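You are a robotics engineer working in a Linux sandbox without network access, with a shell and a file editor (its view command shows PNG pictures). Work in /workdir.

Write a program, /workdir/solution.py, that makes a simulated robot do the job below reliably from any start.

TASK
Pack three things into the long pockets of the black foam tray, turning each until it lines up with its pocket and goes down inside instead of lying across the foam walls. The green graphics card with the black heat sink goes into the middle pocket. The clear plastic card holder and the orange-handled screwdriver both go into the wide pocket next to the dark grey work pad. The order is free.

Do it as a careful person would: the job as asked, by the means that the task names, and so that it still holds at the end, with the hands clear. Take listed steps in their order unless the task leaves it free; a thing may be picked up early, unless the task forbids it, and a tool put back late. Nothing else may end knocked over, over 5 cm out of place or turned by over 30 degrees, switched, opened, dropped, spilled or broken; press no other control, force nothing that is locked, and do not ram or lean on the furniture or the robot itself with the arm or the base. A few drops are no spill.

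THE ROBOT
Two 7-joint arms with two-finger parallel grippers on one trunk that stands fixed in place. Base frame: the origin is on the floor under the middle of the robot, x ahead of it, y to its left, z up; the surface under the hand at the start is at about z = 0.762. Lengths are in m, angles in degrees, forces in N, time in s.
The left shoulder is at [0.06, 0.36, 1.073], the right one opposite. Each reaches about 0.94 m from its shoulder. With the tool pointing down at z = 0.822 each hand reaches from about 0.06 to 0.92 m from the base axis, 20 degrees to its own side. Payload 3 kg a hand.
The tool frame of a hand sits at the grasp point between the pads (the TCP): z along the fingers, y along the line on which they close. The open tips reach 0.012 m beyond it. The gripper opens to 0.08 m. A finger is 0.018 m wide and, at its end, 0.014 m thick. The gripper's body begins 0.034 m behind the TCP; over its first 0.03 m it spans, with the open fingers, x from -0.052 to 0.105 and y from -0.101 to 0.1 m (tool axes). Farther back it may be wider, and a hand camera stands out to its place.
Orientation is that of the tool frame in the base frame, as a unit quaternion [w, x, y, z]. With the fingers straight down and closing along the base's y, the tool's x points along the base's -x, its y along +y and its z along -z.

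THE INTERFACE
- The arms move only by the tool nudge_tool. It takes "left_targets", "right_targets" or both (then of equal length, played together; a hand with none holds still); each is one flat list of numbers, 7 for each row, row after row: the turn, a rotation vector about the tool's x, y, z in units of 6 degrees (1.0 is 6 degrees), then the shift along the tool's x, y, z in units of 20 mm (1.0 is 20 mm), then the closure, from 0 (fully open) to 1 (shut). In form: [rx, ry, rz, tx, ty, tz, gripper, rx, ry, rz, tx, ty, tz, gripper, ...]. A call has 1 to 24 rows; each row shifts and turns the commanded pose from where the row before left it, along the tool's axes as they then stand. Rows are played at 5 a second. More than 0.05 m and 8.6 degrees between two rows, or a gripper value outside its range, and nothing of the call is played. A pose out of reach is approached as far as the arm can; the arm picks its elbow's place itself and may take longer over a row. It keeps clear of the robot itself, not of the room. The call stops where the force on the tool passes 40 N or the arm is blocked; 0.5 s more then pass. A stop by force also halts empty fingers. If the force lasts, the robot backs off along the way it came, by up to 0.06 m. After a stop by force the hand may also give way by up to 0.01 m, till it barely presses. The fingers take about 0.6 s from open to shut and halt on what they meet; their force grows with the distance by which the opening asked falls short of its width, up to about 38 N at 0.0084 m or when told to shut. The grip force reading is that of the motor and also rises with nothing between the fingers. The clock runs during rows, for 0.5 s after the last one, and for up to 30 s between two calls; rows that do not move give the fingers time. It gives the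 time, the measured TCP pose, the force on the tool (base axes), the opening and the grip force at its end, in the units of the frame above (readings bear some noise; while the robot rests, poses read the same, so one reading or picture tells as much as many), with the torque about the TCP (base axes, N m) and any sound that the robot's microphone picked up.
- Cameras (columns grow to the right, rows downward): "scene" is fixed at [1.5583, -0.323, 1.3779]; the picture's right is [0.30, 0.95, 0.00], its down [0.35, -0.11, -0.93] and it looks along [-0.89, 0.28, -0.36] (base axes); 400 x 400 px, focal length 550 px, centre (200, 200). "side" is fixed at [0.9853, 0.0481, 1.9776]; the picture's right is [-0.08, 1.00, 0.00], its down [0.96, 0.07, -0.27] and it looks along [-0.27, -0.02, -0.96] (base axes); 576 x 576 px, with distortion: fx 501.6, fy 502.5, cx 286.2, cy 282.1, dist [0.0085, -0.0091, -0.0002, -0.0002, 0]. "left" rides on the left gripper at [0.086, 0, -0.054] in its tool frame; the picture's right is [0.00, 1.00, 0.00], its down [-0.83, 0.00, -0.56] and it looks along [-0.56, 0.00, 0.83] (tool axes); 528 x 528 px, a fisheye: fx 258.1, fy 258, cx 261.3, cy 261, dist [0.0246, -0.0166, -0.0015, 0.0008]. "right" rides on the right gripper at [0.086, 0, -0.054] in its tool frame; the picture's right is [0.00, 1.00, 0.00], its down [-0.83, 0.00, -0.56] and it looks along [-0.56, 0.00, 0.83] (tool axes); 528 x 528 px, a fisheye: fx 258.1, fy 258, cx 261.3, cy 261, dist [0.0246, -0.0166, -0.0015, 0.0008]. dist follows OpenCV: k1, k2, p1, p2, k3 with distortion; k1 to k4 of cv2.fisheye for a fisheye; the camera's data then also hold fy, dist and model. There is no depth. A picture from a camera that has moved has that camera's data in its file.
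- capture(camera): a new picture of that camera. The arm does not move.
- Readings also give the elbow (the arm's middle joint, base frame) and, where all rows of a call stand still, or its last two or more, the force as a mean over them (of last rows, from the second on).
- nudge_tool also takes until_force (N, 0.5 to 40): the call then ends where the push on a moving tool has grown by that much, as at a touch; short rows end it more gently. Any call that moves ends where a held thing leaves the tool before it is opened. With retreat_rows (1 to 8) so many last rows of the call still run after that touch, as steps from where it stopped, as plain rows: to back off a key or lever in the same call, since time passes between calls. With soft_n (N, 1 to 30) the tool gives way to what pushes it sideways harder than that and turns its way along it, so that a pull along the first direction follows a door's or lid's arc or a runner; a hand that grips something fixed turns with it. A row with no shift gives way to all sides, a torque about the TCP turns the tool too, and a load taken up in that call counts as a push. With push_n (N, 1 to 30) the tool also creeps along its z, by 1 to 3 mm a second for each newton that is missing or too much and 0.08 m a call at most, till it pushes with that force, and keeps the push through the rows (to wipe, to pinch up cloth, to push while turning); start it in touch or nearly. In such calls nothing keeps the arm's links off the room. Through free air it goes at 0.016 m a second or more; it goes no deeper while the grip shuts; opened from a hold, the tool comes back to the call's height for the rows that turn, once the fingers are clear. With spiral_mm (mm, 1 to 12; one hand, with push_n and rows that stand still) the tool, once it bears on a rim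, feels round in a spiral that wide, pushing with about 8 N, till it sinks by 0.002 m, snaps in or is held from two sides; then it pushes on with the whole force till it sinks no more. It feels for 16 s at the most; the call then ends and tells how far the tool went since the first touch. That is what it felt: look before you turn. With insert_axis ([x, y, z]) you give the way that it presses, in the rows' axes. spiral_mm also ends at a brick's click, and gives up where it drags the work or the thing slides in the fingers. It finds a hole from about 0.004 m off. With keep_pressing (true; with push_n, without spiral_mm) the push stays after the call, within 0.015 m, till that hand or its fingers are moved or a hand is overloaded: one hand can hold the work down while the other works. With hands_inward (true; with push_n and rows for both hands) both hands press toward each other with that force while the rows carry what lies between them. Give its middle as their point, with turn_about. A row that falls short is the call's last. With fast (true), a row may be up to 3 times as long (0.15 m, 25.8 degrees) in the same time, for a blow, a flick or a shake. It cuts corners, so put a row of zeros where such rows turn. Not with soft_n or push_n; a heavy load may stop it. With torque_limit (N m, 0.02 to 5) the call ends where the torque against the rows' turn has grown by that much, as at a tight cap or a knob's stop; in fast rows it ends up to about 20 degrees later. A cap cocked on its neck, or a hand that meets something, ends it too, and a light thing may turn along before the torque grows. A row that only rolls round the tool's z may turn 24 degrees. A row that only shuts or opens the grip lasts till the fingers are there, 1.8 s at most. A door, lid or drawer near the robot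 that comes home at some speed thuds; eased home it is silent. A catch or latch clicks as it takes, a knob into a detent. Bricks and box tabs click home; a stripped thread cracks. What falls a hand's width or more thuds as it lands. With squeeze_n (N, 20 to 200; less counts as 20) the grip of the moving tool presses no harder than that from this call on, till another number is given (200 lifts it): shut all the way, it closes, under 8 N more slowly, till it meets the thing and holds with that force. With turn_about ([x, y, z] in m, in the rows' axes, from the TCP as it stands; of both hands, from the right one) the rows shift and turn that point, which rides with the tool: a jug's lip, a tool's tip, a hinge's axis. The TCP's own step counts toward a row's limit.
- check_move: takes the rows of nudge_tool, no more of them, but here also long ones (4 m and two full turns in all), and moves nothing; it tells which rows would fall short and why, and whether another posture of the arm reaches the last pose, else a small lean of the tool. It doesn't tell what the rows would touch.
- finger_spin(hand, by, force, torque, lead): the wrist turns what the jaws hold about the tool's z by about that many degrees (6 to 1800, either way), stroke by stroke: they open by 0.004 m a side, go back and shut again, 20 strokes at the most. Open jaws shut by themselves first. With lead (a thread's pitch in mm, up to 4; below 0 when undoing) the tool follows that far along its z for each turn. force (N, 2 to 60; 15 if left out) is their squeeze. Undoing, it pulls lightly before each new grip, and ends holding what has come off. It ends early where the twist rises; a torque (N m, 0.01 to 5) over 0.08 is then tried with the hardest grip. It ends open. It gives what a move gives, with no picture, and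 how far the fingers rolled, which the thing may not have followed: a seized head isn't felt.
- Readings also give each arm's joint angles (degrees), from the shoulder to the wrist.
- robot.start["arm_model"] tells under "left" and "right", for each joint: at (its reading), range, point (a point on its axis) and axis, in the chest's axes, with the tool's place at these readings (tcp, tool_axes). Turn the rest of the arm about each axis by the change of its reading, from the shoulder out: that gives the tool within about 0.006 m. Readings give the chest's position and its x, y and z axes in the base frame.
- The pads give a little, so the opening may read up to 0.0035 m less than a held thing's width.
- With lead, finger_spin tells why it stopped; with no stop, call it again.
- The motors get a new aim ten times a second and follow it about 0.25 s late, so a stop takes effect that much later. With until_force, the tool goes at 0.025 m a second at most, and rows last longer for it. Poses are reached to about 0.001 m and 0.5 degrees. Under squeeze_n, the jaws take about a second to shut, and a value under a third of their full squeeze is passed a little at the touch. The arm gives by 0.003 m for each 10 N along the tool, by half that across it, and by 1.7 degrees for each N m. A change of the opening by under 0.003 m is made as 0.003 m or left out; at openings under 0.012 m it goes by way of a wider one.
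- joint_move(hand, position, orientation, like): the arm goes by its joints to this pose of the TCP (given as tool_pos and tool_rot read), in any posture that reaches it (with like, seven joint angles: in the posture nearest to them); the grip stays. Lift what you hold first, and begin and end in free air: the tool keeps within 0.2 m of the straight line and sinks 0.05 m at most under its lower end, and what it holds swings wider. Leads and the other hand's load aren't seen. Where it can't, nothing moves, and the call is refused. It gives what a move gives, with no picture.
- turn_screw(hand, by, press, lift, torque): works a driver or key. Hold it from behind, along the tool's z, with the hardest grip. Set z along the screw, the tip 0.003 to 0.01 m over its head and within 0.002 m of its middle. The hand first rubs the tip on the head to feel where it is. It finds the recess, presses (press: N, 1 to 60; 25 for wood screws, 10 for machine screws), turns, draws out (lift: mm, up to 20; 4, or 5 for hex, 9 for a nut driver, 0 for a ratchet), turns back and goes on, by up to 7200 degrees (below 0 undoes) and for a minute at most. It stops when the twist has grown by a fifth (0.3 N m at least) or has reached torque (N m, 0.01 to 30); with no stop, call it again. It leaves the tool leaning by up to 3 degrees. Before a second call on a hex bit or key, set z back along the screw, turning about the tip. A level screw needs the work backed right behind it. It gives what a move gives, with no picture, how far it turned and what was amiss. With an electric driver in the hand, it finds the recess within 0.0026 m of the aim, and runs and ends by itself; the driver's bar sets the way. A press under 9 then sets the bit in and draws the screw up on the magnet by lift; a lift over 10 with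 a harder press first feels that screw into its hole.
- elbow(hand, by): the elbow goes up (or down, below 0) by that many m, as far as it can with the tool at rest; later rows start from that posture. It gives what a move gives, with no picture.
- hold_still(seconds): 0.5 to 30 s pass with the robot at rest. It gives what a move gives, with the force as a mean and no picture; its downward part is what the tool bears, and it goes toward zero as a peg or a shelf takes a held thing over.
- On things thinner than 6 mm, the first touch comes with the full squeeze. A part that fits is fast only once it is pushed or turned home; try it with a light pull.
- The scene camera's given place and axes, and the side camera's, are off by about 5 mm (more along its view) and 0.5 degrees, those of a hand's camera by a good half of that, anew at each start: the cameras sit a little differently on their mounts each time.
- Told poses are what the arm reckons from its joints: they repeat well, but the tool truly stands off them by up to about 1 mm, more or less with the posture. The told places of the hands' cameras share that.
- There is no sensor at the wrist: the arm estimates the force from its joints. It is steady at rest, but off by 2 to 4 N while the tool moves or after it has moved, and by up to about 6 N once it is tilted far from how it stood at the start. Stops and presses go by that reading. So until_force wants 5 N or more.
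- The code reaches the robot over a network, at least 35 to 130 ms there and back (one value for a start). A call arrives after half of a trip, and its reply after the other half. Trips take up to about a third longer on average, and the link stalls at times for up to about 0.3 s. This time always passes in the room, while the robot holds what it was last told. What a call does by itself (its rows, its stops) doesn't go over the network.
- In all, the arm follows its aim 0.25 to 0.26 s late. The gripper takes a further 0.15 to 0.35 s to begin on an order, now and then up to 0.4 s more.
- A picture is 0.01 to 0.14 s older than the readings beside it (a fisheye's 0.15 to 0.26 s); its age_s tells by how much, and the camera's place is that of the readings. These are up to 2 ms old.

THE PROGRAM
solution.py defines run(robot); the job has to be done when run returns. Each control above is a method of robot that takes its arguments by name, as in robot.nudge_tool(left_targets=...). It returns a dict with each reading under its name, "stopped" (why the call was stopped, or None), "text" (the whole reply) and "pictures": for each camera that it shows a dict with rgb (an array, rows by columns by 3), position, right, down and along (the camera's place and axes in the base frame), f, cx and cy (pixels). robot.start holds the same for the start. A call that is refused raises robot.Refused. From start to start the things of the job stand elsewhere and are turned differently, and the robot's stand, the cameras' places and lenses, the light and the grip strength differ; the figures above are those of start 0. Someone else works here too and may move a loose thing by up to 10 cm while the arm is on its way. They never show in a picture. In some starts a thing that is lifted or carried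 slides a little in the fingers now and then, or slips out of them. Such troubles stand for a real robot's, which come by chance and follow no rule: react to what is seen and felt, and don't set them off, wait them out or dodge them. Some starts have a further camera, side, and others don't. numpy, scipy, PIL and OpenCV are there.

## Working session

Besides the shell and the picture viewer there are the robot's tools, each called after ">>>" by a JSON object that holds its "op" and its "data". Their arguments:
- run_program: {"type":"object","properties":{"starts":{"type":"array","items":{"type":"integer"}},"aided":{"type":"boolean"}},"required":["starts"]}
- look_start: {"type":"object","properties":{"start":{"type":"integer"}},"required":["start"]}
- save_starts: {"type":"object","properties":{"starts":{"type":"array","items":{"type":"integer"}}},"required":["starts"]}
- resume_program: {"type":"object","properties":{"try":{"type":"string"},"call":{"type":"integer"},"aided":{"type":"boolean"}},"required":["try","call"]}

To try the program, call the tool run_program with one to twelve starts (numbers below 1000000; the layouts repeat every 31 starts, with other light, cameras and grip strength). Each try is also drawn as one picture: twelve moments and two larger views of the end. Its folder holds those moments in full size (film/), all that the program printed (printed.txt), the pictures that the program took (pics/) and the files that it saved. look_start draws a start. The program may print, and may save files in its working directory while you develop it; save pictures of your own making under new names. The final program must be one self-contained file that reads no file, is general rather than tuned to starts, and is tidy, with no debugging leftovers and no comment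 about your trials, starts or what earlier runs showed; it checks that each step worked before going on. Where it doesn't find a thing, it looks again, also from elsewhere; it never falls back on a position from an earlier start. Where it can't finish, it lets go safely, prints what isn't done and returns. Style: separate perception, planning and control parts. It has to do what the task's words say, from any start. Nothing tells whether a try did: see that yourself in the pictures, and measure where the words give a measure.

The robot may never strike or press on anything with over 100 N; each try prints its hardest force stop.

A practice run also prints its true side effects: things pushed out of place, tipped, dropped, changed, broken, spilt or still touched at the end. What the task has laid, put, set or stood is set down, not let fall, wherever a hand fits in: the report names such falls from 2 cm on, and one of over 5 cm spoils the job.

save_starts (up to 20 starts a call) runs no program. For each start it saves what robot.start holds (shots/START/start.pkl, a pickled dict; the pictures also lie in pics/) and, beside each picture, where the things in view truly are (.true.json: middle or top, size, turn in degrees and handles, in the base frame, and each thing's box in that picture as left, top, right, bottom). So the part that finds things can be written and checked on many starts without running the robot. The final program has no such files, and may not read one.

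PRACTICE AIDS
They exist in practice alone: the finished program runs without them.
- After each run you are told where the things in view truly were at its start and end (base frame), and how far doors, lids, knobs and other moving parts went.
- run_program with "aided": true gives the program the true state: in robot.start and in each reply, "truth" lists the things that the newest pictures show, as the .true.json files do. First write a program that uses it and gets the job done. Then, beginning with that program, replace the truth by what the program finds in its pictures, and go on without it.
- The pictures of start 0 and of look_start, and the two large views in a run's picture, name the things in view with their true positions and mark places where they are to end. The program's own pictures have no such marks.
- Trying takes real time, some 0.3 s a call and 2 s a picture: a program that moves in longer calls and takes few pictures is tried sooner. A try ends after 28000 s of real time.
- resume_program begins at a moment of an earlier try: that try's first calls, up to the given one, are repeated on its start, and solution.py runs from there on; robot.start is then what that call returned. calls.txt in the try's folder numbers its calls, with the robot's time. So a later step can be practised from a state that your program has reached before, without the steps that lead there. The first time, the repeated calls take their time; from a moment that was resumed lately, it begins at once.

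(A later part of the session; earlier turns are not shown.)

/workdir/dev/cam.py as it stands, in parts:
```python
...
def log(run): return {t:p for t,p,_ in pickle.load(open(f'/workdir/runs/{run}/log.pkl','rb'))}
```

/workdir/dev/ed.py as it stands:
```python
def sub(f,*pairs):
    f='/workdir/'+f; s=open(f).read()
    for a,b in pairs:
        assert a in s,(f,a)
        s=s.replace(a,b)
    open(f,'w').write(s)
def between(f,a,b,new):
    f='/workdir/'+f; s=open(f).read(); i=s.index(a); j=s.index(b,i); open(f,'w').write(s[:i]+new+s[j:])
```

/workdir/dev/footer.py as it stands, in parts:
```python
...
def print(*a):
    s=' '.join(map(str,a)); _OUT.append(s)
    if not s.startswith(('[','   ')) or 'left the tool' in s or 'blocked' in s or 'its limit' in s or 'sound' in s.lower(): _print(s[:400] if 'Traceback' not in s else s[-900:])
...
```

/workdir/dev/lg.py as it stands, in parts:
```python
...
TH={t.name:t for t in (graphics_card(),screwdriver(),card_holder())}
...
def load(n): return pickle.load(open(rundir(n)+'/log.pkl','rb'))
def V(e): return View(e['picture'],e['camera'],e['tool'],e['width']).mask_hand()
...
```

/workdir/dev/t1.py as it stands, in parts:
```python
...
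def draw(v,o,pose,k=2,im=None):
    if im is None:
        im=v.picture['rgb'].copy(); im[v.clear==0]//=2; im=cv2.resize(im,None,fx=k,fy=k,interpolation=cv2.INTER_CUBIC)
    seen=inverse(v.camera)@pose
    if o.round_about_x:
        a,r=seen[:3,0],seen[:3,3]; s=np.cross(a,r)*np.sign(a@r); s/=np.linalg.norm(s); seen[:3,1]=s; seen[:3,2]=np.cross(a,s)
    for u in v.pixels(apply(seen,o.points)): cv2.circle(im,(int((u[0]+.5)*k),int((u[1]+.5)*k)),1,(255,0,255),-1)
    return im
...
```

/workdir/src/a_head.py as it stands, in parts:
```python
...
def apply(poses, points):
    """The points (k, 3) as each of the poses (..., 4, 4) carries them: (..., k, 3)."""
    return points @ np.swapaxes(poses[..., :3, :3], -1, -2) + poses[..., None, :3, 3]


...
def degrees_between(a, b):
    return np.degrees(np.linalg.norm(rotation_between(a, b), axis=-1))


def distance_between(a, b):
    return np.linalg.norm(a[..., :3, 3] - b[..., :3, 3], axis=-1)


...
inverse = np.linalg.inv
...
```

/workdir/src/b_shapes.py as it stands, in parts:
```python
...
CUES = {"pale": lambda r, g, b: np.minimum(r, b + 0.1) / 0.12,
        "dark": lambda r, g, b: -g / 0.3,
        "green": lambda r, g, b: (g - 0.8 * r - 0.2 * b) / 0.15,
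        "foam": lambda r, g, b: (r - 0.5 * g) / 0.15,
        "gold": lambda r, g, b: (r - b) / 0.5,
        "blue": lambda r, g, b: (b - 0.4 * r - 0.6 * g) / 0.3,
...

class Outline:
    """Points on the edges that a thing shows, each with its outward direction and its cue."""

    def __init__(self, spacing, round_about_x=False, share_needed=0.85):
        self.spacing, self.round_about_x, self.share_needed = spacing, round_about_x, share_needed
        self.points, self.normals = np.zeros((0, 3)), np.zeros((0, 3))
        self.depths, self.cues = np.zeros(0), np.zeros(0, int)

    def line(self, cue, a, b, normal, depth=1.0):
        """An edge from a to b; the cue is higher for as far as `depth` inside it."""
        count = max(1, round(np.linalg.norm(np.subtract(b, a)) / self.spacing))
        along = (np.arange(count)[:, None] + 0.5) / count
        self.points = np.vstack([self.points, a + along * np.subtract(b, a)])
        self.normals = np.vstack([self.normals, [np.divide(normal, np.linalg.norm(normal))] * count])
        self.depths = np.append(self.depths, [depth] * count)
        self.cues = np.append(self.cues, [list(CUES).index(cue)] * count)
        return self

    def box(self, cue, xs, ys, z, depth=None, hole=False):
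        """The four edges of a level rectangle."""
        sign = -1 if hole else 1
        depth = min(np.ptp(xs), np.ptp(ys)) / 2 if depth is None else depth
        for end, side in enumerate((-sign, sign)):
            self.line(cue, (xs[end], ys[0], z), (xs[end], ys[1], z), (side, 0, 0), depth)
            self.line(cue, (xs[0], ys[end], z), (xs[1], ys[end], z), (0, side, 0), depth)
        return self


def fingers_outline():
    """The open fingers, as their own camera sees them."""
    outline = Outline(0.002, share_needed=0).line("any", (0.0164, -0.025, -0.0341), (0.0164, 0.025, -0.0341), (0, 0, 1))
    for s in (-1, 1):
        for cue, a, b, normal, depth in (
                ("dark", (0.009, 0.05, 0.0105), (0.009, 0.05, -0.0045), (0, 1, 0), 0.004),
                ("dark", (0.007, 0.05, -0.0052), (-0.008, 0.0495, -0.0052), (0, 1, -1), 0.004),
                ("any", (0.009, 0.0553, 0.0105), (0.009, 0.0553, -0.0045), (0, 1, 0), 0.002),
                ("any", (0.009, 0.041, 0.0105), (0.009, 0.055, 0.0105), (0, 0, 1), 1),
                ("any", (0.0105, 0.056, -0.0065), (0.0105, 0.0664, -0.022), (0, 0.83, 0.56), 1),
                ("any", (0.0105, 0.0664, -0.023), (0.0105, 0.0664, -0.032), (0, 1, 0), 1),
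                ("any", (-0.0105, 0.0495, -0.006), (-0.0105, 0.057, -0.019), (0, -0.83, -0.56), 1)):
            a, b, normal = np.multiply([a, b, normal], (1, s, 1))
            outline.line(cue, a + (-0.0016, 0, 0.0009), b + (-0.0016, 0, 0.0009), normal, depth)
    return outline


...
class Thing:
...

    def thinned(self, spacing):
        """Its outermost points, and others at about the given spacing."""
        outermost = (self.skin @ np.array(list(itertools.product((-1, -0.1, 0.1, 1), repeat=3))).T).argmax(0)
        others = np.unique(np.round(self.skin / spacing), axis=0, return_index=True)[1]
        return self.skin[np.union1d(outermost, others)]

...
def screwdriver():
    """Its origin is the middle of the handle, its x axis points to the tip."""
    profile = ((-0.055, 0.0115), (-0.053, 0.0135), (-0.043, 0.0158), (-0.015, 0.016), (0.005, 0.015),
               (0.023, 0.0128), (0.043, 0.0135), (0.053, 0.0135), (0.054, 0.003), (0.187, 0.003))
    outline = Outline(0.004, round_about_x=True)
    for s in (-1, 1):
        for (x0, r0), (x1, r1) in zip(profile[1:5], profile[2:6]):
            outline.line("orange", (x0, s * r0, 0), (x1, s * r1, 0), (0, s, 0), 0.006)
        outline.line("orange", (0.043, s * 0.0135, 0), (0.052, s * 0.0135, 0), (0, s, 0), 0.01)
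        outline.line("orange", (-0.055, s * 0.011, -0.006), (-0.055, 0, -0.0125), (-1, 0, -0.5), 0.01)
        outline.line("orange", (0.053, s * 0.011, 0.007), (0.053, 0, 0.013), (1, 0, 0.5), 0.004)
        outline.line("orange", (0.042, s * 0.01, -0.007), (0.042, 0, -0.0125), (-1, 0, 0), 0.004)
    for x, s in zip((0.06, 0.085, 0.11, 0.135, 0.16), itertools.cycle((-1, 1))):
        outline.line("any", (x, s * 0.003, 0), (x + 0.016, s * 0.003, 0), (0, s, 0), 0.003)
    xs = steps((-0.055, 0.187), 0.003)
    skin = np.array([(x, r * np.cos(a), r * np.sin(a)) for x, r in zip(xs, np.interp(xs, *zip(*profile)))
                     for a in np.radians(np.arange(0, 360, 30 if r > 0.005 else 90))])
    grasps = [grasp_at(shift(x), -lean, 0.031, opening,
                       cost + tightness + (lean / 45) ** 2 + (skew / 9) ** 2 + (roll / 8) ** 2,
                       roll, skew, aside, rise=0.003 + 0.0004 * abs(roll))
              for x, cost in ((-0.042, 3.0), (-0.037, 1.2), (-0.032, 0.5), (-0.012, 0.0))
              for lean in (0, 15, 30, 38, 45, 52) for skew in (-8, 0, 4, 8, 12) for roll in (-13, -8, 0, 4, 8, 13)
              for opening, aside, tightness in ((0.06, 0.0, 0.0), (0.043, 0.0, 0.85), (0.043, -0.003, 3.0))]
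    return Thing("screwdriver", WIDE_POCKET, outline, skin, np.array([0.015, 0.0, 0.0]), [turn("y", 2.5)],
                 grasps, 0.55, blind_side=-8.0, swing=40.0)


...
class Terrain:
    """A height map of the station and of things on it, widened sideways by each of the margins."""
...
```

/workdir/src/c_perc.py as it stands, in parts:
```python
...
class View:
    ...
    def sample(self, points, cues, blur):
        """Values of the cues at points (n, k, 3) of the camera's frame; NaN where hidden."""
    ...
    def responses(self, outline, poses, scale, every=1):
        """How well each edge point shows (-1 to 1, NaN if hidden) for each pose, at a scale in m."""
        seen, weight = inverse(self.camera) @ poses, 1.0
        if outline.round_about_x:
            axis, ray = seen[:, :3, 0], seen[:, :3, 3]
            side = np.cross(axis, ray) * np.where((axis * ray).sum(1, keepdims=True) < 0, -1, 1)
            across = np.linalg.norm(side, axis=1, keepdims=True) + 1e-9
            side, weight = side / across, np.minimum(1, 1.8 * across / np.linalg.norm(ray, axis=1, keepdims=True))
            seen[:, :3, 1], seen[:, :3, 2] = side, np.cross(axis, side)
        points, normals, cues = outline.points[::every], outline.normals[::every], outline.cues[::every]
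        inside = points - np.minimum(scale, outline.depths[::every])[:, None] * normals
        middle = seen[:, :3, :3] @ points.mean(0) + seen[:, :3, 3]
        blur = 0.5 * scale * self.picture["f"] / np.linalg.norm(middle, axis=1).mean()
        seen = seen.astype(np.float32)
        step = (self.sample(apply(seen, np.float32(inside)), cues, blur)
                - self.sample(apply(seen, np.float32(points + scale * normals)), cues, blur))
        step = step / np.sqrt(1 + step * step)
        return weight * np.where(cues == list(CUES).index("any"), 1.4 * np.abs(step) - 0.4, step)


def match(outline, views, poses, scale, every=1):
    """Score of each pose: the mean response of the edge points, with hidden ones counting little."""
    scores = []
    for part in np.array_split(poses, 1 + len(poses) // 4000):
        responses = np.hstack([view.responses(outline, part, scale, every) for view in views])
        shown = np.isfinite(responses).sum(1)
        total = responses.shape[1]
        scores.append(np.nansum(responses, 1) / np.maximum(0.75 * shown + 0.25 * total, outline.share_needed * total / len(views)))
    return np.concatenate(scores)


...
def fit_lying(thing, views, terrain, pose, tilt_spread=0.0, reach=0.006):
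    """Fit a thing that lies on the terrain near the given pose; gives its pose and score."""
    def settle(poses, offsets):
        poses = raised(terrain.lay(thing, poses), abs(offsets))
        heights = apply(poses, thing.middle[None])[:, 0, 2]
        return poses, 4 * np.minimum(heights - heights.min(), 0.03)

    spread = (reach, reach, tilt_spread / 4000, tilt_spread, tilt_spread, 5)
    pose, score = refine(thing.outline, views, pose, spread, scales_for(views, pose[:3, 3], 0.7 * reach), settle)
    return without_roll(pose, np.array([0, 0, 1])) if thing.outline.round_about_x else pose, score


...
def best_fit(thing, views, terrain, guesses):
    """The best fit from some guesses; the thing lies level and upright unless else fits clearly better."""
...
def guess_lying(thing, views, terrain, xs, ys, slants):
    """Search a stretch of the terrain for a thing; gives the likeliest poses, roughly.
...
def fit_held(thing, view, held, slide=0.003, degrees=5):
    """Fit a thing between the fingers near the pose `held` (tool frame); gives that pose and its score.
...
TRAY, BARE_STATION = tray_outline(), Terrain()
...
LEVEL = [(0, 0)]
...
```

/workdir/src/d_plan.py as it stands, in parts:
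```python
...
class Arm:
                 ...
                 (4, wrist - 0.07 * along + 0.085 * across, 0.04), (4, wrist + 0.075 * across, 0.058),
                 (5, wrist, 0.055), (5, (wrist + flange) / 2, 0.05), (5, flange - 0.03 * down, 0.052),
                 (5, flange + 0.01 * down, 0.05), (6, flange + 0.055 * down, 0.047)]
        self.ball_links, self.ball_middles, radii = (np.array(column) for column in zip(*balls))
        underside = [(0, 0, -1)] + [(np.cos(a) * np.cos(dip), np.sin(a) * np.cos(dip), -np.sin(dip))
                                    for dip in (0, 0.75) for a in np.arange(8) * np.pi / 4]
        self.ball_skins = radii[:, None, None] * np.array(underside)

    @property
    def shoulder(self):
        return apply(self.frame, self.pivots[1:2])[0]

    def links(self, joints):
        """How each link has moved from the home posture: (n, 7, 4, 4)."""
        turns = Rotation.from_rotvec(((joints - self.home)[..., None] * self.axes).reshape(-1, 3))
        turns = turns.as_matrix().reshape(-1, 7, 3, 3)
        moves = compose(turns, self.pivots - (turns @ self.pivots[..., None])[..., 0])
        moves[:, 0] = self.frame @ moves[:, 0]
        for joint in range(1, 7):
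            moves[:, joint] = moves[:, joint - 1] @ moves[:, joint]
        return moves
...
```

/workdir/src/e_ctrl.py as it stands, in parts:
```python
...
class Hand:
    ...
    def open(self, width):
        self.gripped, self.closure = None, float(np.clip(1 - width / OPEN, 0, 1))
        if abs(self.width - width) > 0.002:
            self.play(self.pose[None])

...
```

View /workdir/dev/m.png

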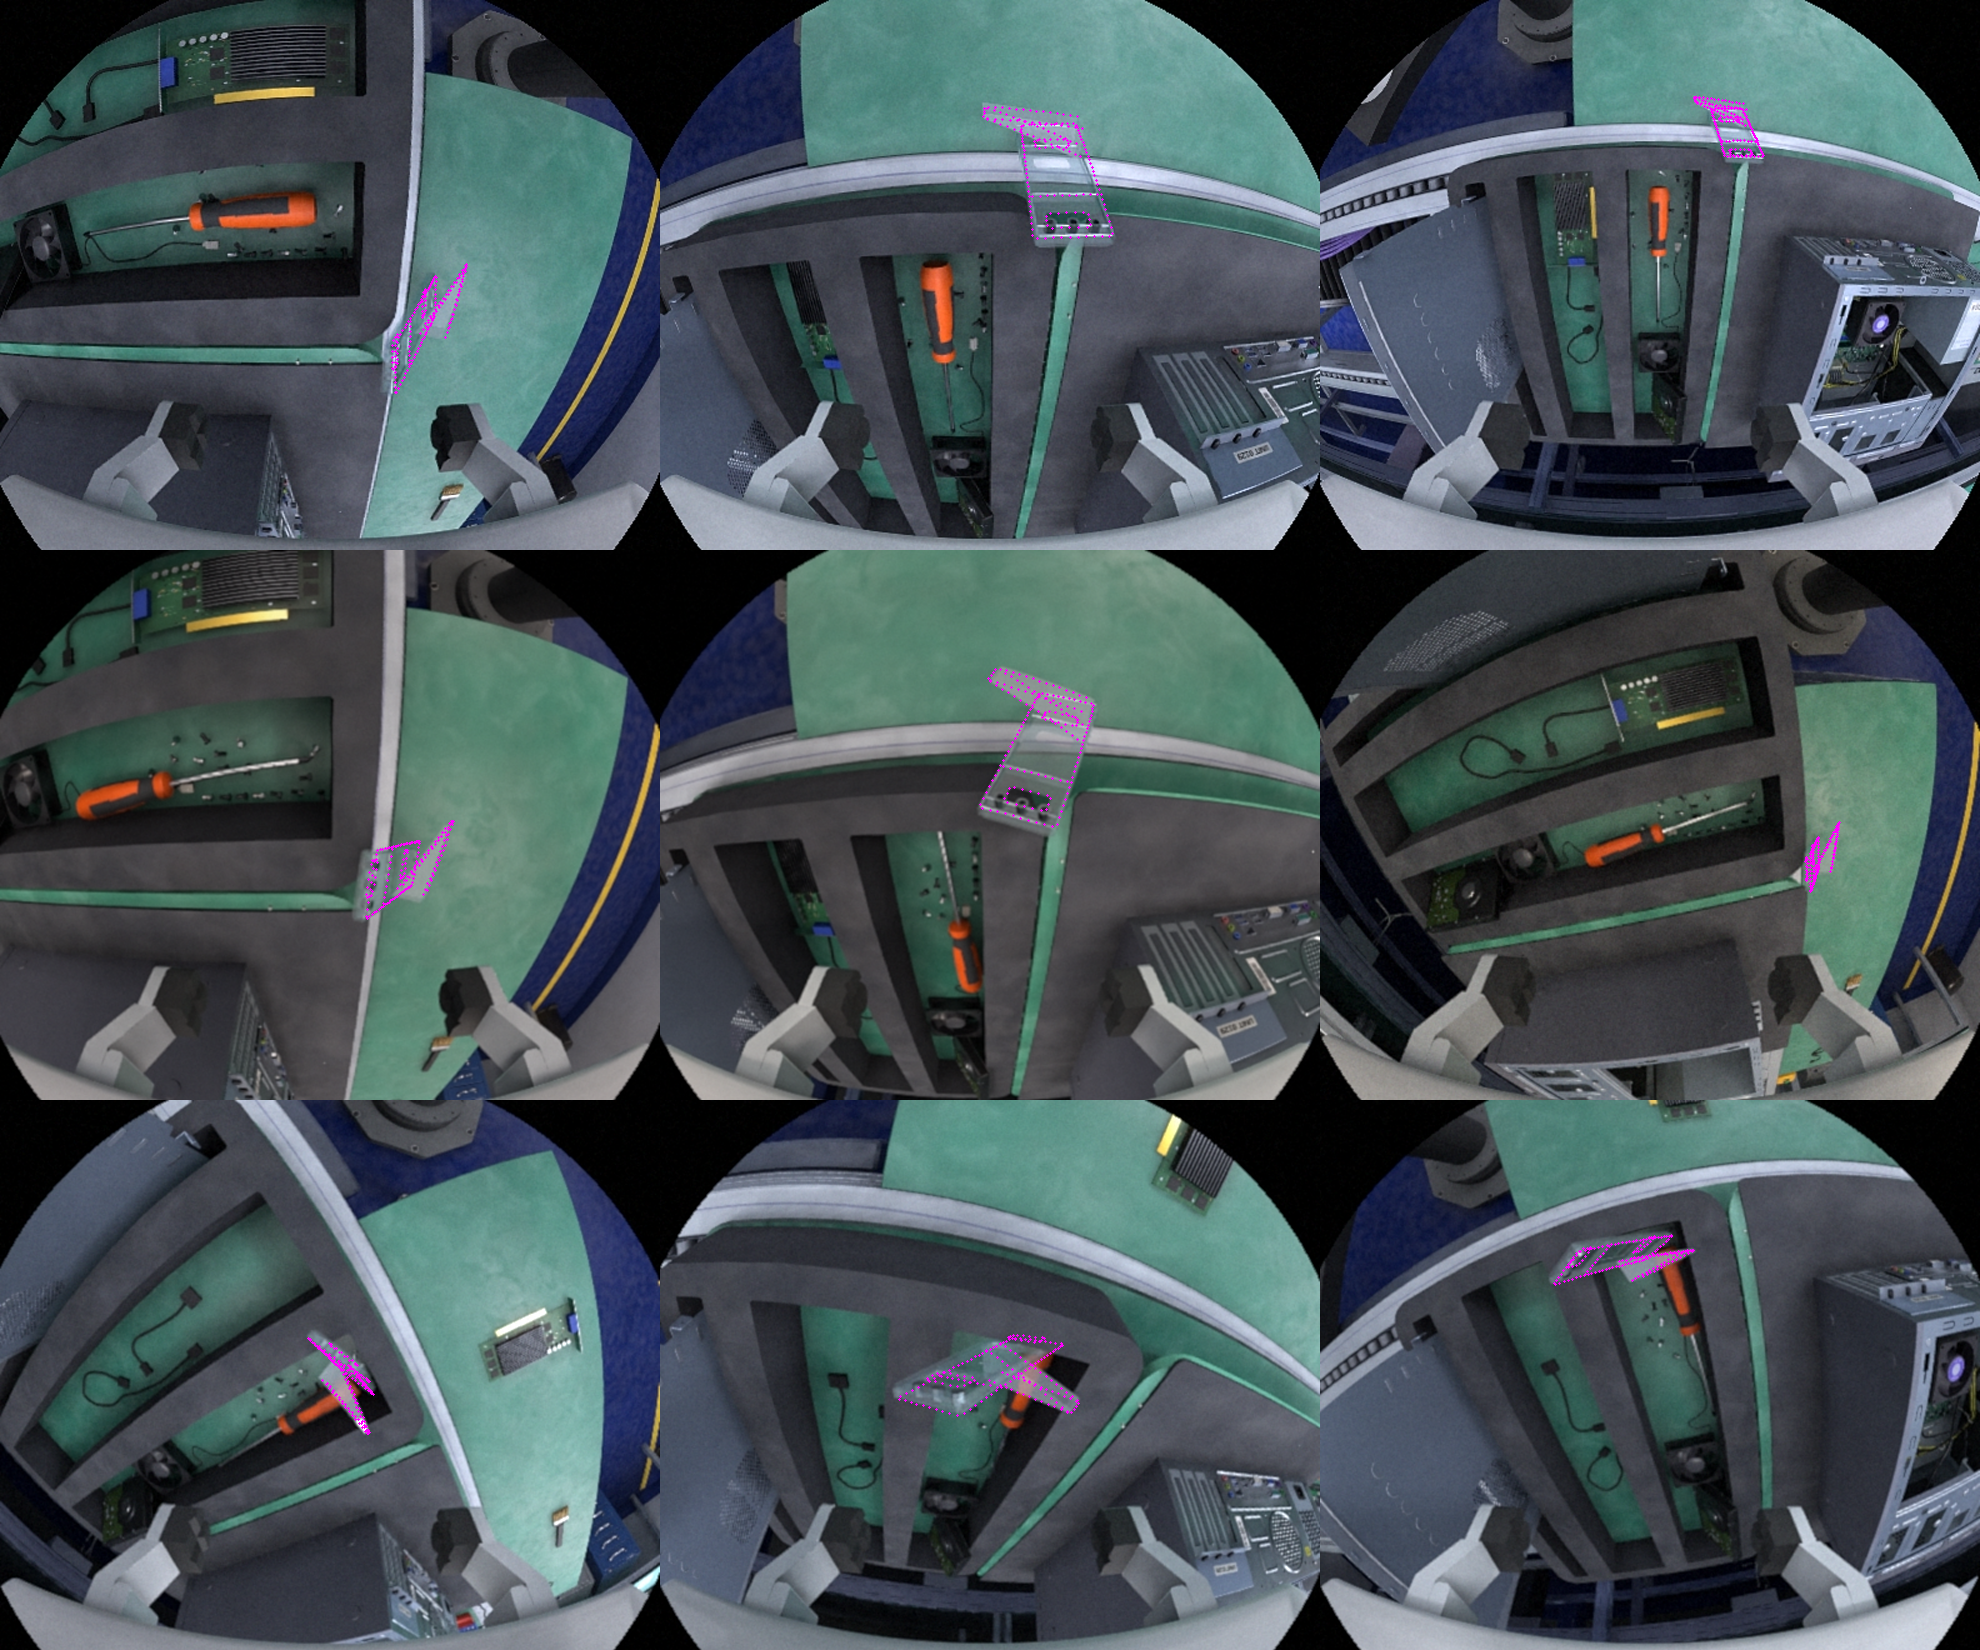

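```bash
cd /workdir/dev; cp -r ../src ../src_bak5; python - <<'E'
from ed import *
between('src/b_shapes.py','class Outline:','def fingers_outline','''class Outline:
    """Points on the edges that a thing shows, each with its outward direction and its cue."""

    def __init__(self, spacing, share_needed=0.85):
        self.spacing, self.share_needed = spacing, share_needed
        self.points, self.normals, self.flanks = np.zeros((3, 0, 3), np.float32)
        self.depths, self.cues = np.zeros(0, np.float32), np.zeros(0, int)

    def line(self, cue, a, b, normal, depth=1.0, flanks=(0, 0)):
        """An edge from a to b; the cue is higher for as far as `depth` inside it.

        flanks: how far the side face reaches up and down from a and from b."""
        count = max(1, round(np.linalg.norm(np.subtract(b, a)) / self.spacing))
        along = (np.arange(count)[:, None] + 0.5) / count
        self.points = np.float32([*self.points, *(a + along * np.subtract(b, a))])
        self.normals = np.float32([*self.normals] + [np.divide(normal, np.linalg.norm(normal))] * count)
        self.flanks = np.float32([*self.flanks, *(np.interp(along, (0, 1), flanks) * (0, 0, 1))])
        self.depths = np.float32([*self.depths] + [depth] * count)
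        self.cues = np.append(self.cues, [list(CUES).index(cue)] * count)
        return self

    def box(self, cue, xs, ys, z, depth=None, hole=False, flank=0.0):
        """The four edges of a level rectangle."""
        sign = -1 if hole else 1
        depth = min(np.ptp(xs), np.ptp(ys)) / 2 if depth is None else depth
        for end, side in enumerate((-sign, sign)):
            self.line(cue, (xs[end], ys[0], z), (xs[end], ys[1], z), (side, 0, 0), depth, (flank, flank))
            self.line(cue, (xs[0], ys[end], z), (xs[1], ys[end], z), (0, side, 0), depth, (flank, flank))
        return self

    def as_seen(self, poses, chosen):
        """For poses in a camera's frame: the poses, the chosen points, their normals and their weights."""
        return poses, self.points[chosen], self.normals[chosen], 1.0


class RoundOutline(Outline):
    """That of a thing which is round about its x axis: it turns to face the camera."""

    def as_seen(self, poses, chosen):
        axis, ray = poses[:, :3, 0], poses[:, :3, 3]
        side = np.cross(axis, ray) * np.where((axis * ray).sum(1, keepdims=True) < 0, -1, 1)
        across = np.linalg.norm(side, axis=1, keepdims=True) + 1e-9
        poses[:, :3, 1], poses[:, :3, 2] = side / across, np.cross(axis, side / across)
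        weights = np.minimum(1, 1.8 * across / np.linalg.norm(ray, axis=1, keepdims=True))
        return poses, self.points[chosen], self.normals[chosen], weights


class ThickOutline(Outline):
    """That of a thing with upright side faces: of each it shows the upper or the lower edge."""

    def as_seen(self, poses, chosen):
        points, normals = self.points[chosen], self.normals[chosen]
        eyes = -(poses[:, None, :3, 3] @ poses[:, :3, :3])[:, 0]
        out, up = eyes @ normals.T - (points * normals).sum(1), eyes[:, 2:] - points[:, 2]
        upper, across = -np.sign(out * up), np.hypot(out, up) + 1e-9
        normals = normals * (abs(up) / across)[..., None]
        normals[..., 2] = upper * abs(out) / across
        weights = np.minimum(1, 1.3 * across / np.linalg.norm(eyes, axis=1, keepdims=True))
        return poses, points + upper[..., None] * self.flanks[chosen], normals, weights


''')
sub('src/b_shapes.py',("Outline(0.004, round_about_x=True)","RoundOutline(0.004)"))
between('src/c_perc.py','        seen, weight = inverse(self.camera) @ poses, 1.0','def match(','''        chosen = slice(None, None, every)
        seen, points, normals, weights = outline.as_seen(np.float32(inverse(self.camera) @ poses), chosen)
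        distance = np.linalg.norm(apply(seen, outline.points.mean(0, keepdims=True)), axis=-1).mean()
        scale, cues, blur = np.float32(scale), outline.cues[chosen], 0.5 * scale * self.picture["f"] / distance
        inside, outside = points - np.minimum(scale, outline.depths[chosen, None]) * normals, points + scale * normals
        step = self.sample(apply(seen, inside), cues, blur) - self.sample(apply(seen, outside), cues, blur)
        step = step / np.sqrt(1 + step * step)
        return weights * np.where(cues == list(CUES).index("any"), 1.4 * np.abs(step) - 0.4, step)


''')
import re
s=open('/workdir/src/c_perc.py').read().replace('thing.outline.round_about_x','thing.is_round'); open('/workdir/src/c_perc.py','w').write(s)
sub('src/b_shapes.py',('''    def thinned(self, spacing):''','''    @property
    def is_round(self):
        return isinstance(self.outline, RoundOutline)

    def thinned(self, spacing):'''))
s=open('t1.py').read().replace('o.round_about_x','isinstance(o,RoundOutline)'); open('t1.py','w').write(s)
E
cat > s9.py <<'E'
from lg import *
import time,re,os
th=TH['card holder']; OLD=th.outline
def model(depth=.002,windows=True,rib=True,rim=False,double=True):
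    plate, strip = ((-0.0685, 0.0685), (-0.012, 0.0355)), (-0.0392, -0.019)
    o=ThickOutline(.005).box('pale',*plate,.005,depth=depth,flank=.005)
    if rib: o.line("pale", (0.031, -0.012, 0.0095), (0.031, 0.0355, 0.0095), (1, 0, 0), 0)
    if windows:
        for xs in ((-0.0535, -0.04), (0.04, 0.0535)): o.box("pale", xs, (-0.002, 0.0255), 0.002, hole=True)
    for x,s in zip(strip,(-1,1)):
        o.line('pale',(x,-.038,.044),(x,.033,.018),(s,0,0),.004,(.001,.013))
        if double: o.line('pale',(x,-.038,.044),(x,-.002,.031),(s,0,0),.004,(.001,.007))
    return o.line('pale',(strip[0],-.038,.044),(strip[1],-.038,.044),(0,-1,0),.004)
def data():
    if os.path.exists('hold.pkl'): return pickle.load(open('hold.pkl','rb'))
    D=[]
    for d in sorted(glob.glob('/workdir/runs/01[0-2]_*')):
        if not os.path.exists(d+'/log.pkl'): continue
        L=pickle.load(open(d+'/log.pkl','rb')); k=d.split('/')[-1]
        for i,e in enumerate(L):
            t=[x for x in (e['truth'] or []) if 'holder' in x['name']]
            if not t: continue
            c=apply(e['frame'],np.array([t[0]['centre']]))[0]
            f=e.get('fits',{}).get('card holder')
            if f and f[1] and np.linalg.norm(apply(f[0],np.array([[0,-.001,.022]]))[0]-c)<.012 and (i%2 or f[0][2,3]>.775 or e['camera'][2,3]>.96):
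                D.append((k,i,'pocket' if f[0][2,3]>.775 else 'far' if e['camera'][2,3]>.96 else 'near',f[0],c,{x:e[x] for x in('picture','camera','tool','width','poses')}))
            if e.get('held',[0])[0]=='card holder' and i%2: D.append((k,i,'held',e['held'][1],c,{x:e[x] for x in('picture','camera','tool','width','poses')}))
    pickle.dump(D,open('hold.pkl','wb')); return D
if __name__=='__main__':
  D=data(); from collections import Counter; print(Counter(d[2] for d in D))
  M={'old':OLD,'solid':model(windows=False,rib=False),'full':model(),'full1':model(.001),'full1s':model(.001,double=False)}
  res={}
  for kind in ('near','far','pocket','held'):
    for k,i,kd,p,c,e in [d for d in D if d[2]==kind][::2][:22]:
      v=V(e); terr=Terrain([(TH['screwdriver'],e['poses']['screwdriver'])]) if kind=='pocket' else BARE_STATION
      for n,o in M.items():
        th.outline=o
        if kind=='held':
            q,sc=fit_held(th,v,p); q=e['tool']@q; fs=0
        else:
            q,sc=best_fit(th,[v],terr,[p])
            g=[x for x in guess_lying(th,[v],terr,*(p[:2,3:]+(-.14,.14)),LEVEL)]
            fits=[fit_lying(th,[v],terr,x,9) for x in g]
            fs=max([s for x,s in fits if distance_between(x,q)>.02 or degrees_between(x,q)>30]+[0])
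        res.setdefault((kind,n),[]).append((sc,fs,*(1000*(inverse(q)[:3,:3]@(apply(q,np.array([[0,-.001,.022]]))[0]-c)))))
    for n in M:
        r=np.array(res[kind,n]); print(kind,n,len(r),'score',r[:,0].min().round(2),np.median(r[:,0]).round(2),'false',np.median(r[:,1]).round(2),r[:,1].max().round(2),'margin',(r[:,0]-r[:,1]).min().round(2),'err',r[:,2:].mean(0),r[:,2:].std(0),flush=True)
E
timeout 570 python s9.py
```

```text
Counter({'near': 47, 'pocket': 42, 'held': 39, 'far': 14})
near old 22 score 0.58 0.75 false 0.47 0.53 margin 0.14 err [-0.82  0.87  0.08] [1.38 1.83 0.35]
near solid 22 score 0.54 0.8 false 0.55 0.66 margin -0.02 err [-0.64  0.81  0.08] [1.56 1.48 0.35]
near full 22 score 0.47 0.75 false 0.53 0.58 margin 0.1 err [-0.87  0.71  0.08] [1.37 1.47 0.39]
near full1 22 score 0.47 0.73 false 0.51 0.57 margin 0.08 err [-0.9   0.76  0.08] [1.38 1.46 0.38]
near full1s 22 score 0.51 0.73 false 0.55 0.61 margin 0.1 err [-0.95  0.8   0.08] [1.45 1.53 0.38]
far old 7 score 0.68 0.77 false 0.52 0.55 margin 0.18 err [-0.17 -0.79  0.  ] [1.18 2.37 0.  ]
far solid 7 score 0.77 0.83 false 0.61 0.65 margin 0.15 err [-0.45  0.21  0.  ] [1.53 2.15 0.  ]
far full 7 score 0.66 0.77 false 0.56 0.59 margin 0.17 err [-0.1   0.11  0.  ] [1.15 2.15 0.  ]
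far full1 7 score 0.65 0.76 false 0.52 0.58 margin 0.18 err [-0.13  0.07  0.  ] [1.1  2.16 0.  ]
far full1s 7 score 0.62 0.75 false 0.58 0.62 margin 0.11 err [-0.07  0.05  0.  ] [1.11 2.18 0.  ]
pocket old 21 score 0.48 0.74 false 0.54 0.66 margin -0.1 err [-1.04 -1.38 -0.59] [2.5  4.55 3.58]
pocket solid 21 score 0.57 0.84 false 0.66 0.8 margin -0.17 err [-0.9  -0.89 -2.98] [2.57 5.89 3.76]
pocket full 21 score 0.48 0.77 false 0.56 0.67 margin -0.08 err [-0.63  0.27 -2.52] [2.77 3.98 3.63]
pocket full1 21 score 0.47 0.75 false 0.54 0.64 margin -0.11 err [-0.59  0.49 -2.81] [2.79 4.06 3.73]
pocket full1s 21 score 0.45 0.76 false 0.54 0.65 margin -0.11 err [-0.49  0.82 -2.39] [2.9  3.82 3.79]
held old 20 score 0.31 0.63 false 0.0 0.0 margin 0.31 err [-0.31 -0.26 -0.31] [1.65 3.08 0.86]
held solid 20 score 0.36 0.58 false 0.0 0.0 margin 0.36 err [-0.64  0.25 -1.62] [2.05 3.01 2.61]
held full 20 score 0.3 0.57 false 0.0 0.0 margin 0.3 err [-0.34 -0.21  0.41] [1.61 2.21 3.24]
held full1 20 score 0.28 0.57 false 0.0 0.0 margin 0.28 err [-0.45 -0.23  0.11] [1.62 3.57 2.62]
held full1s 20 score 0.3 0.63 false 0.0 0.0 margin 0.3 err [-0.38 -0.19 -0.02] [1.67 3.53 2.66]
```

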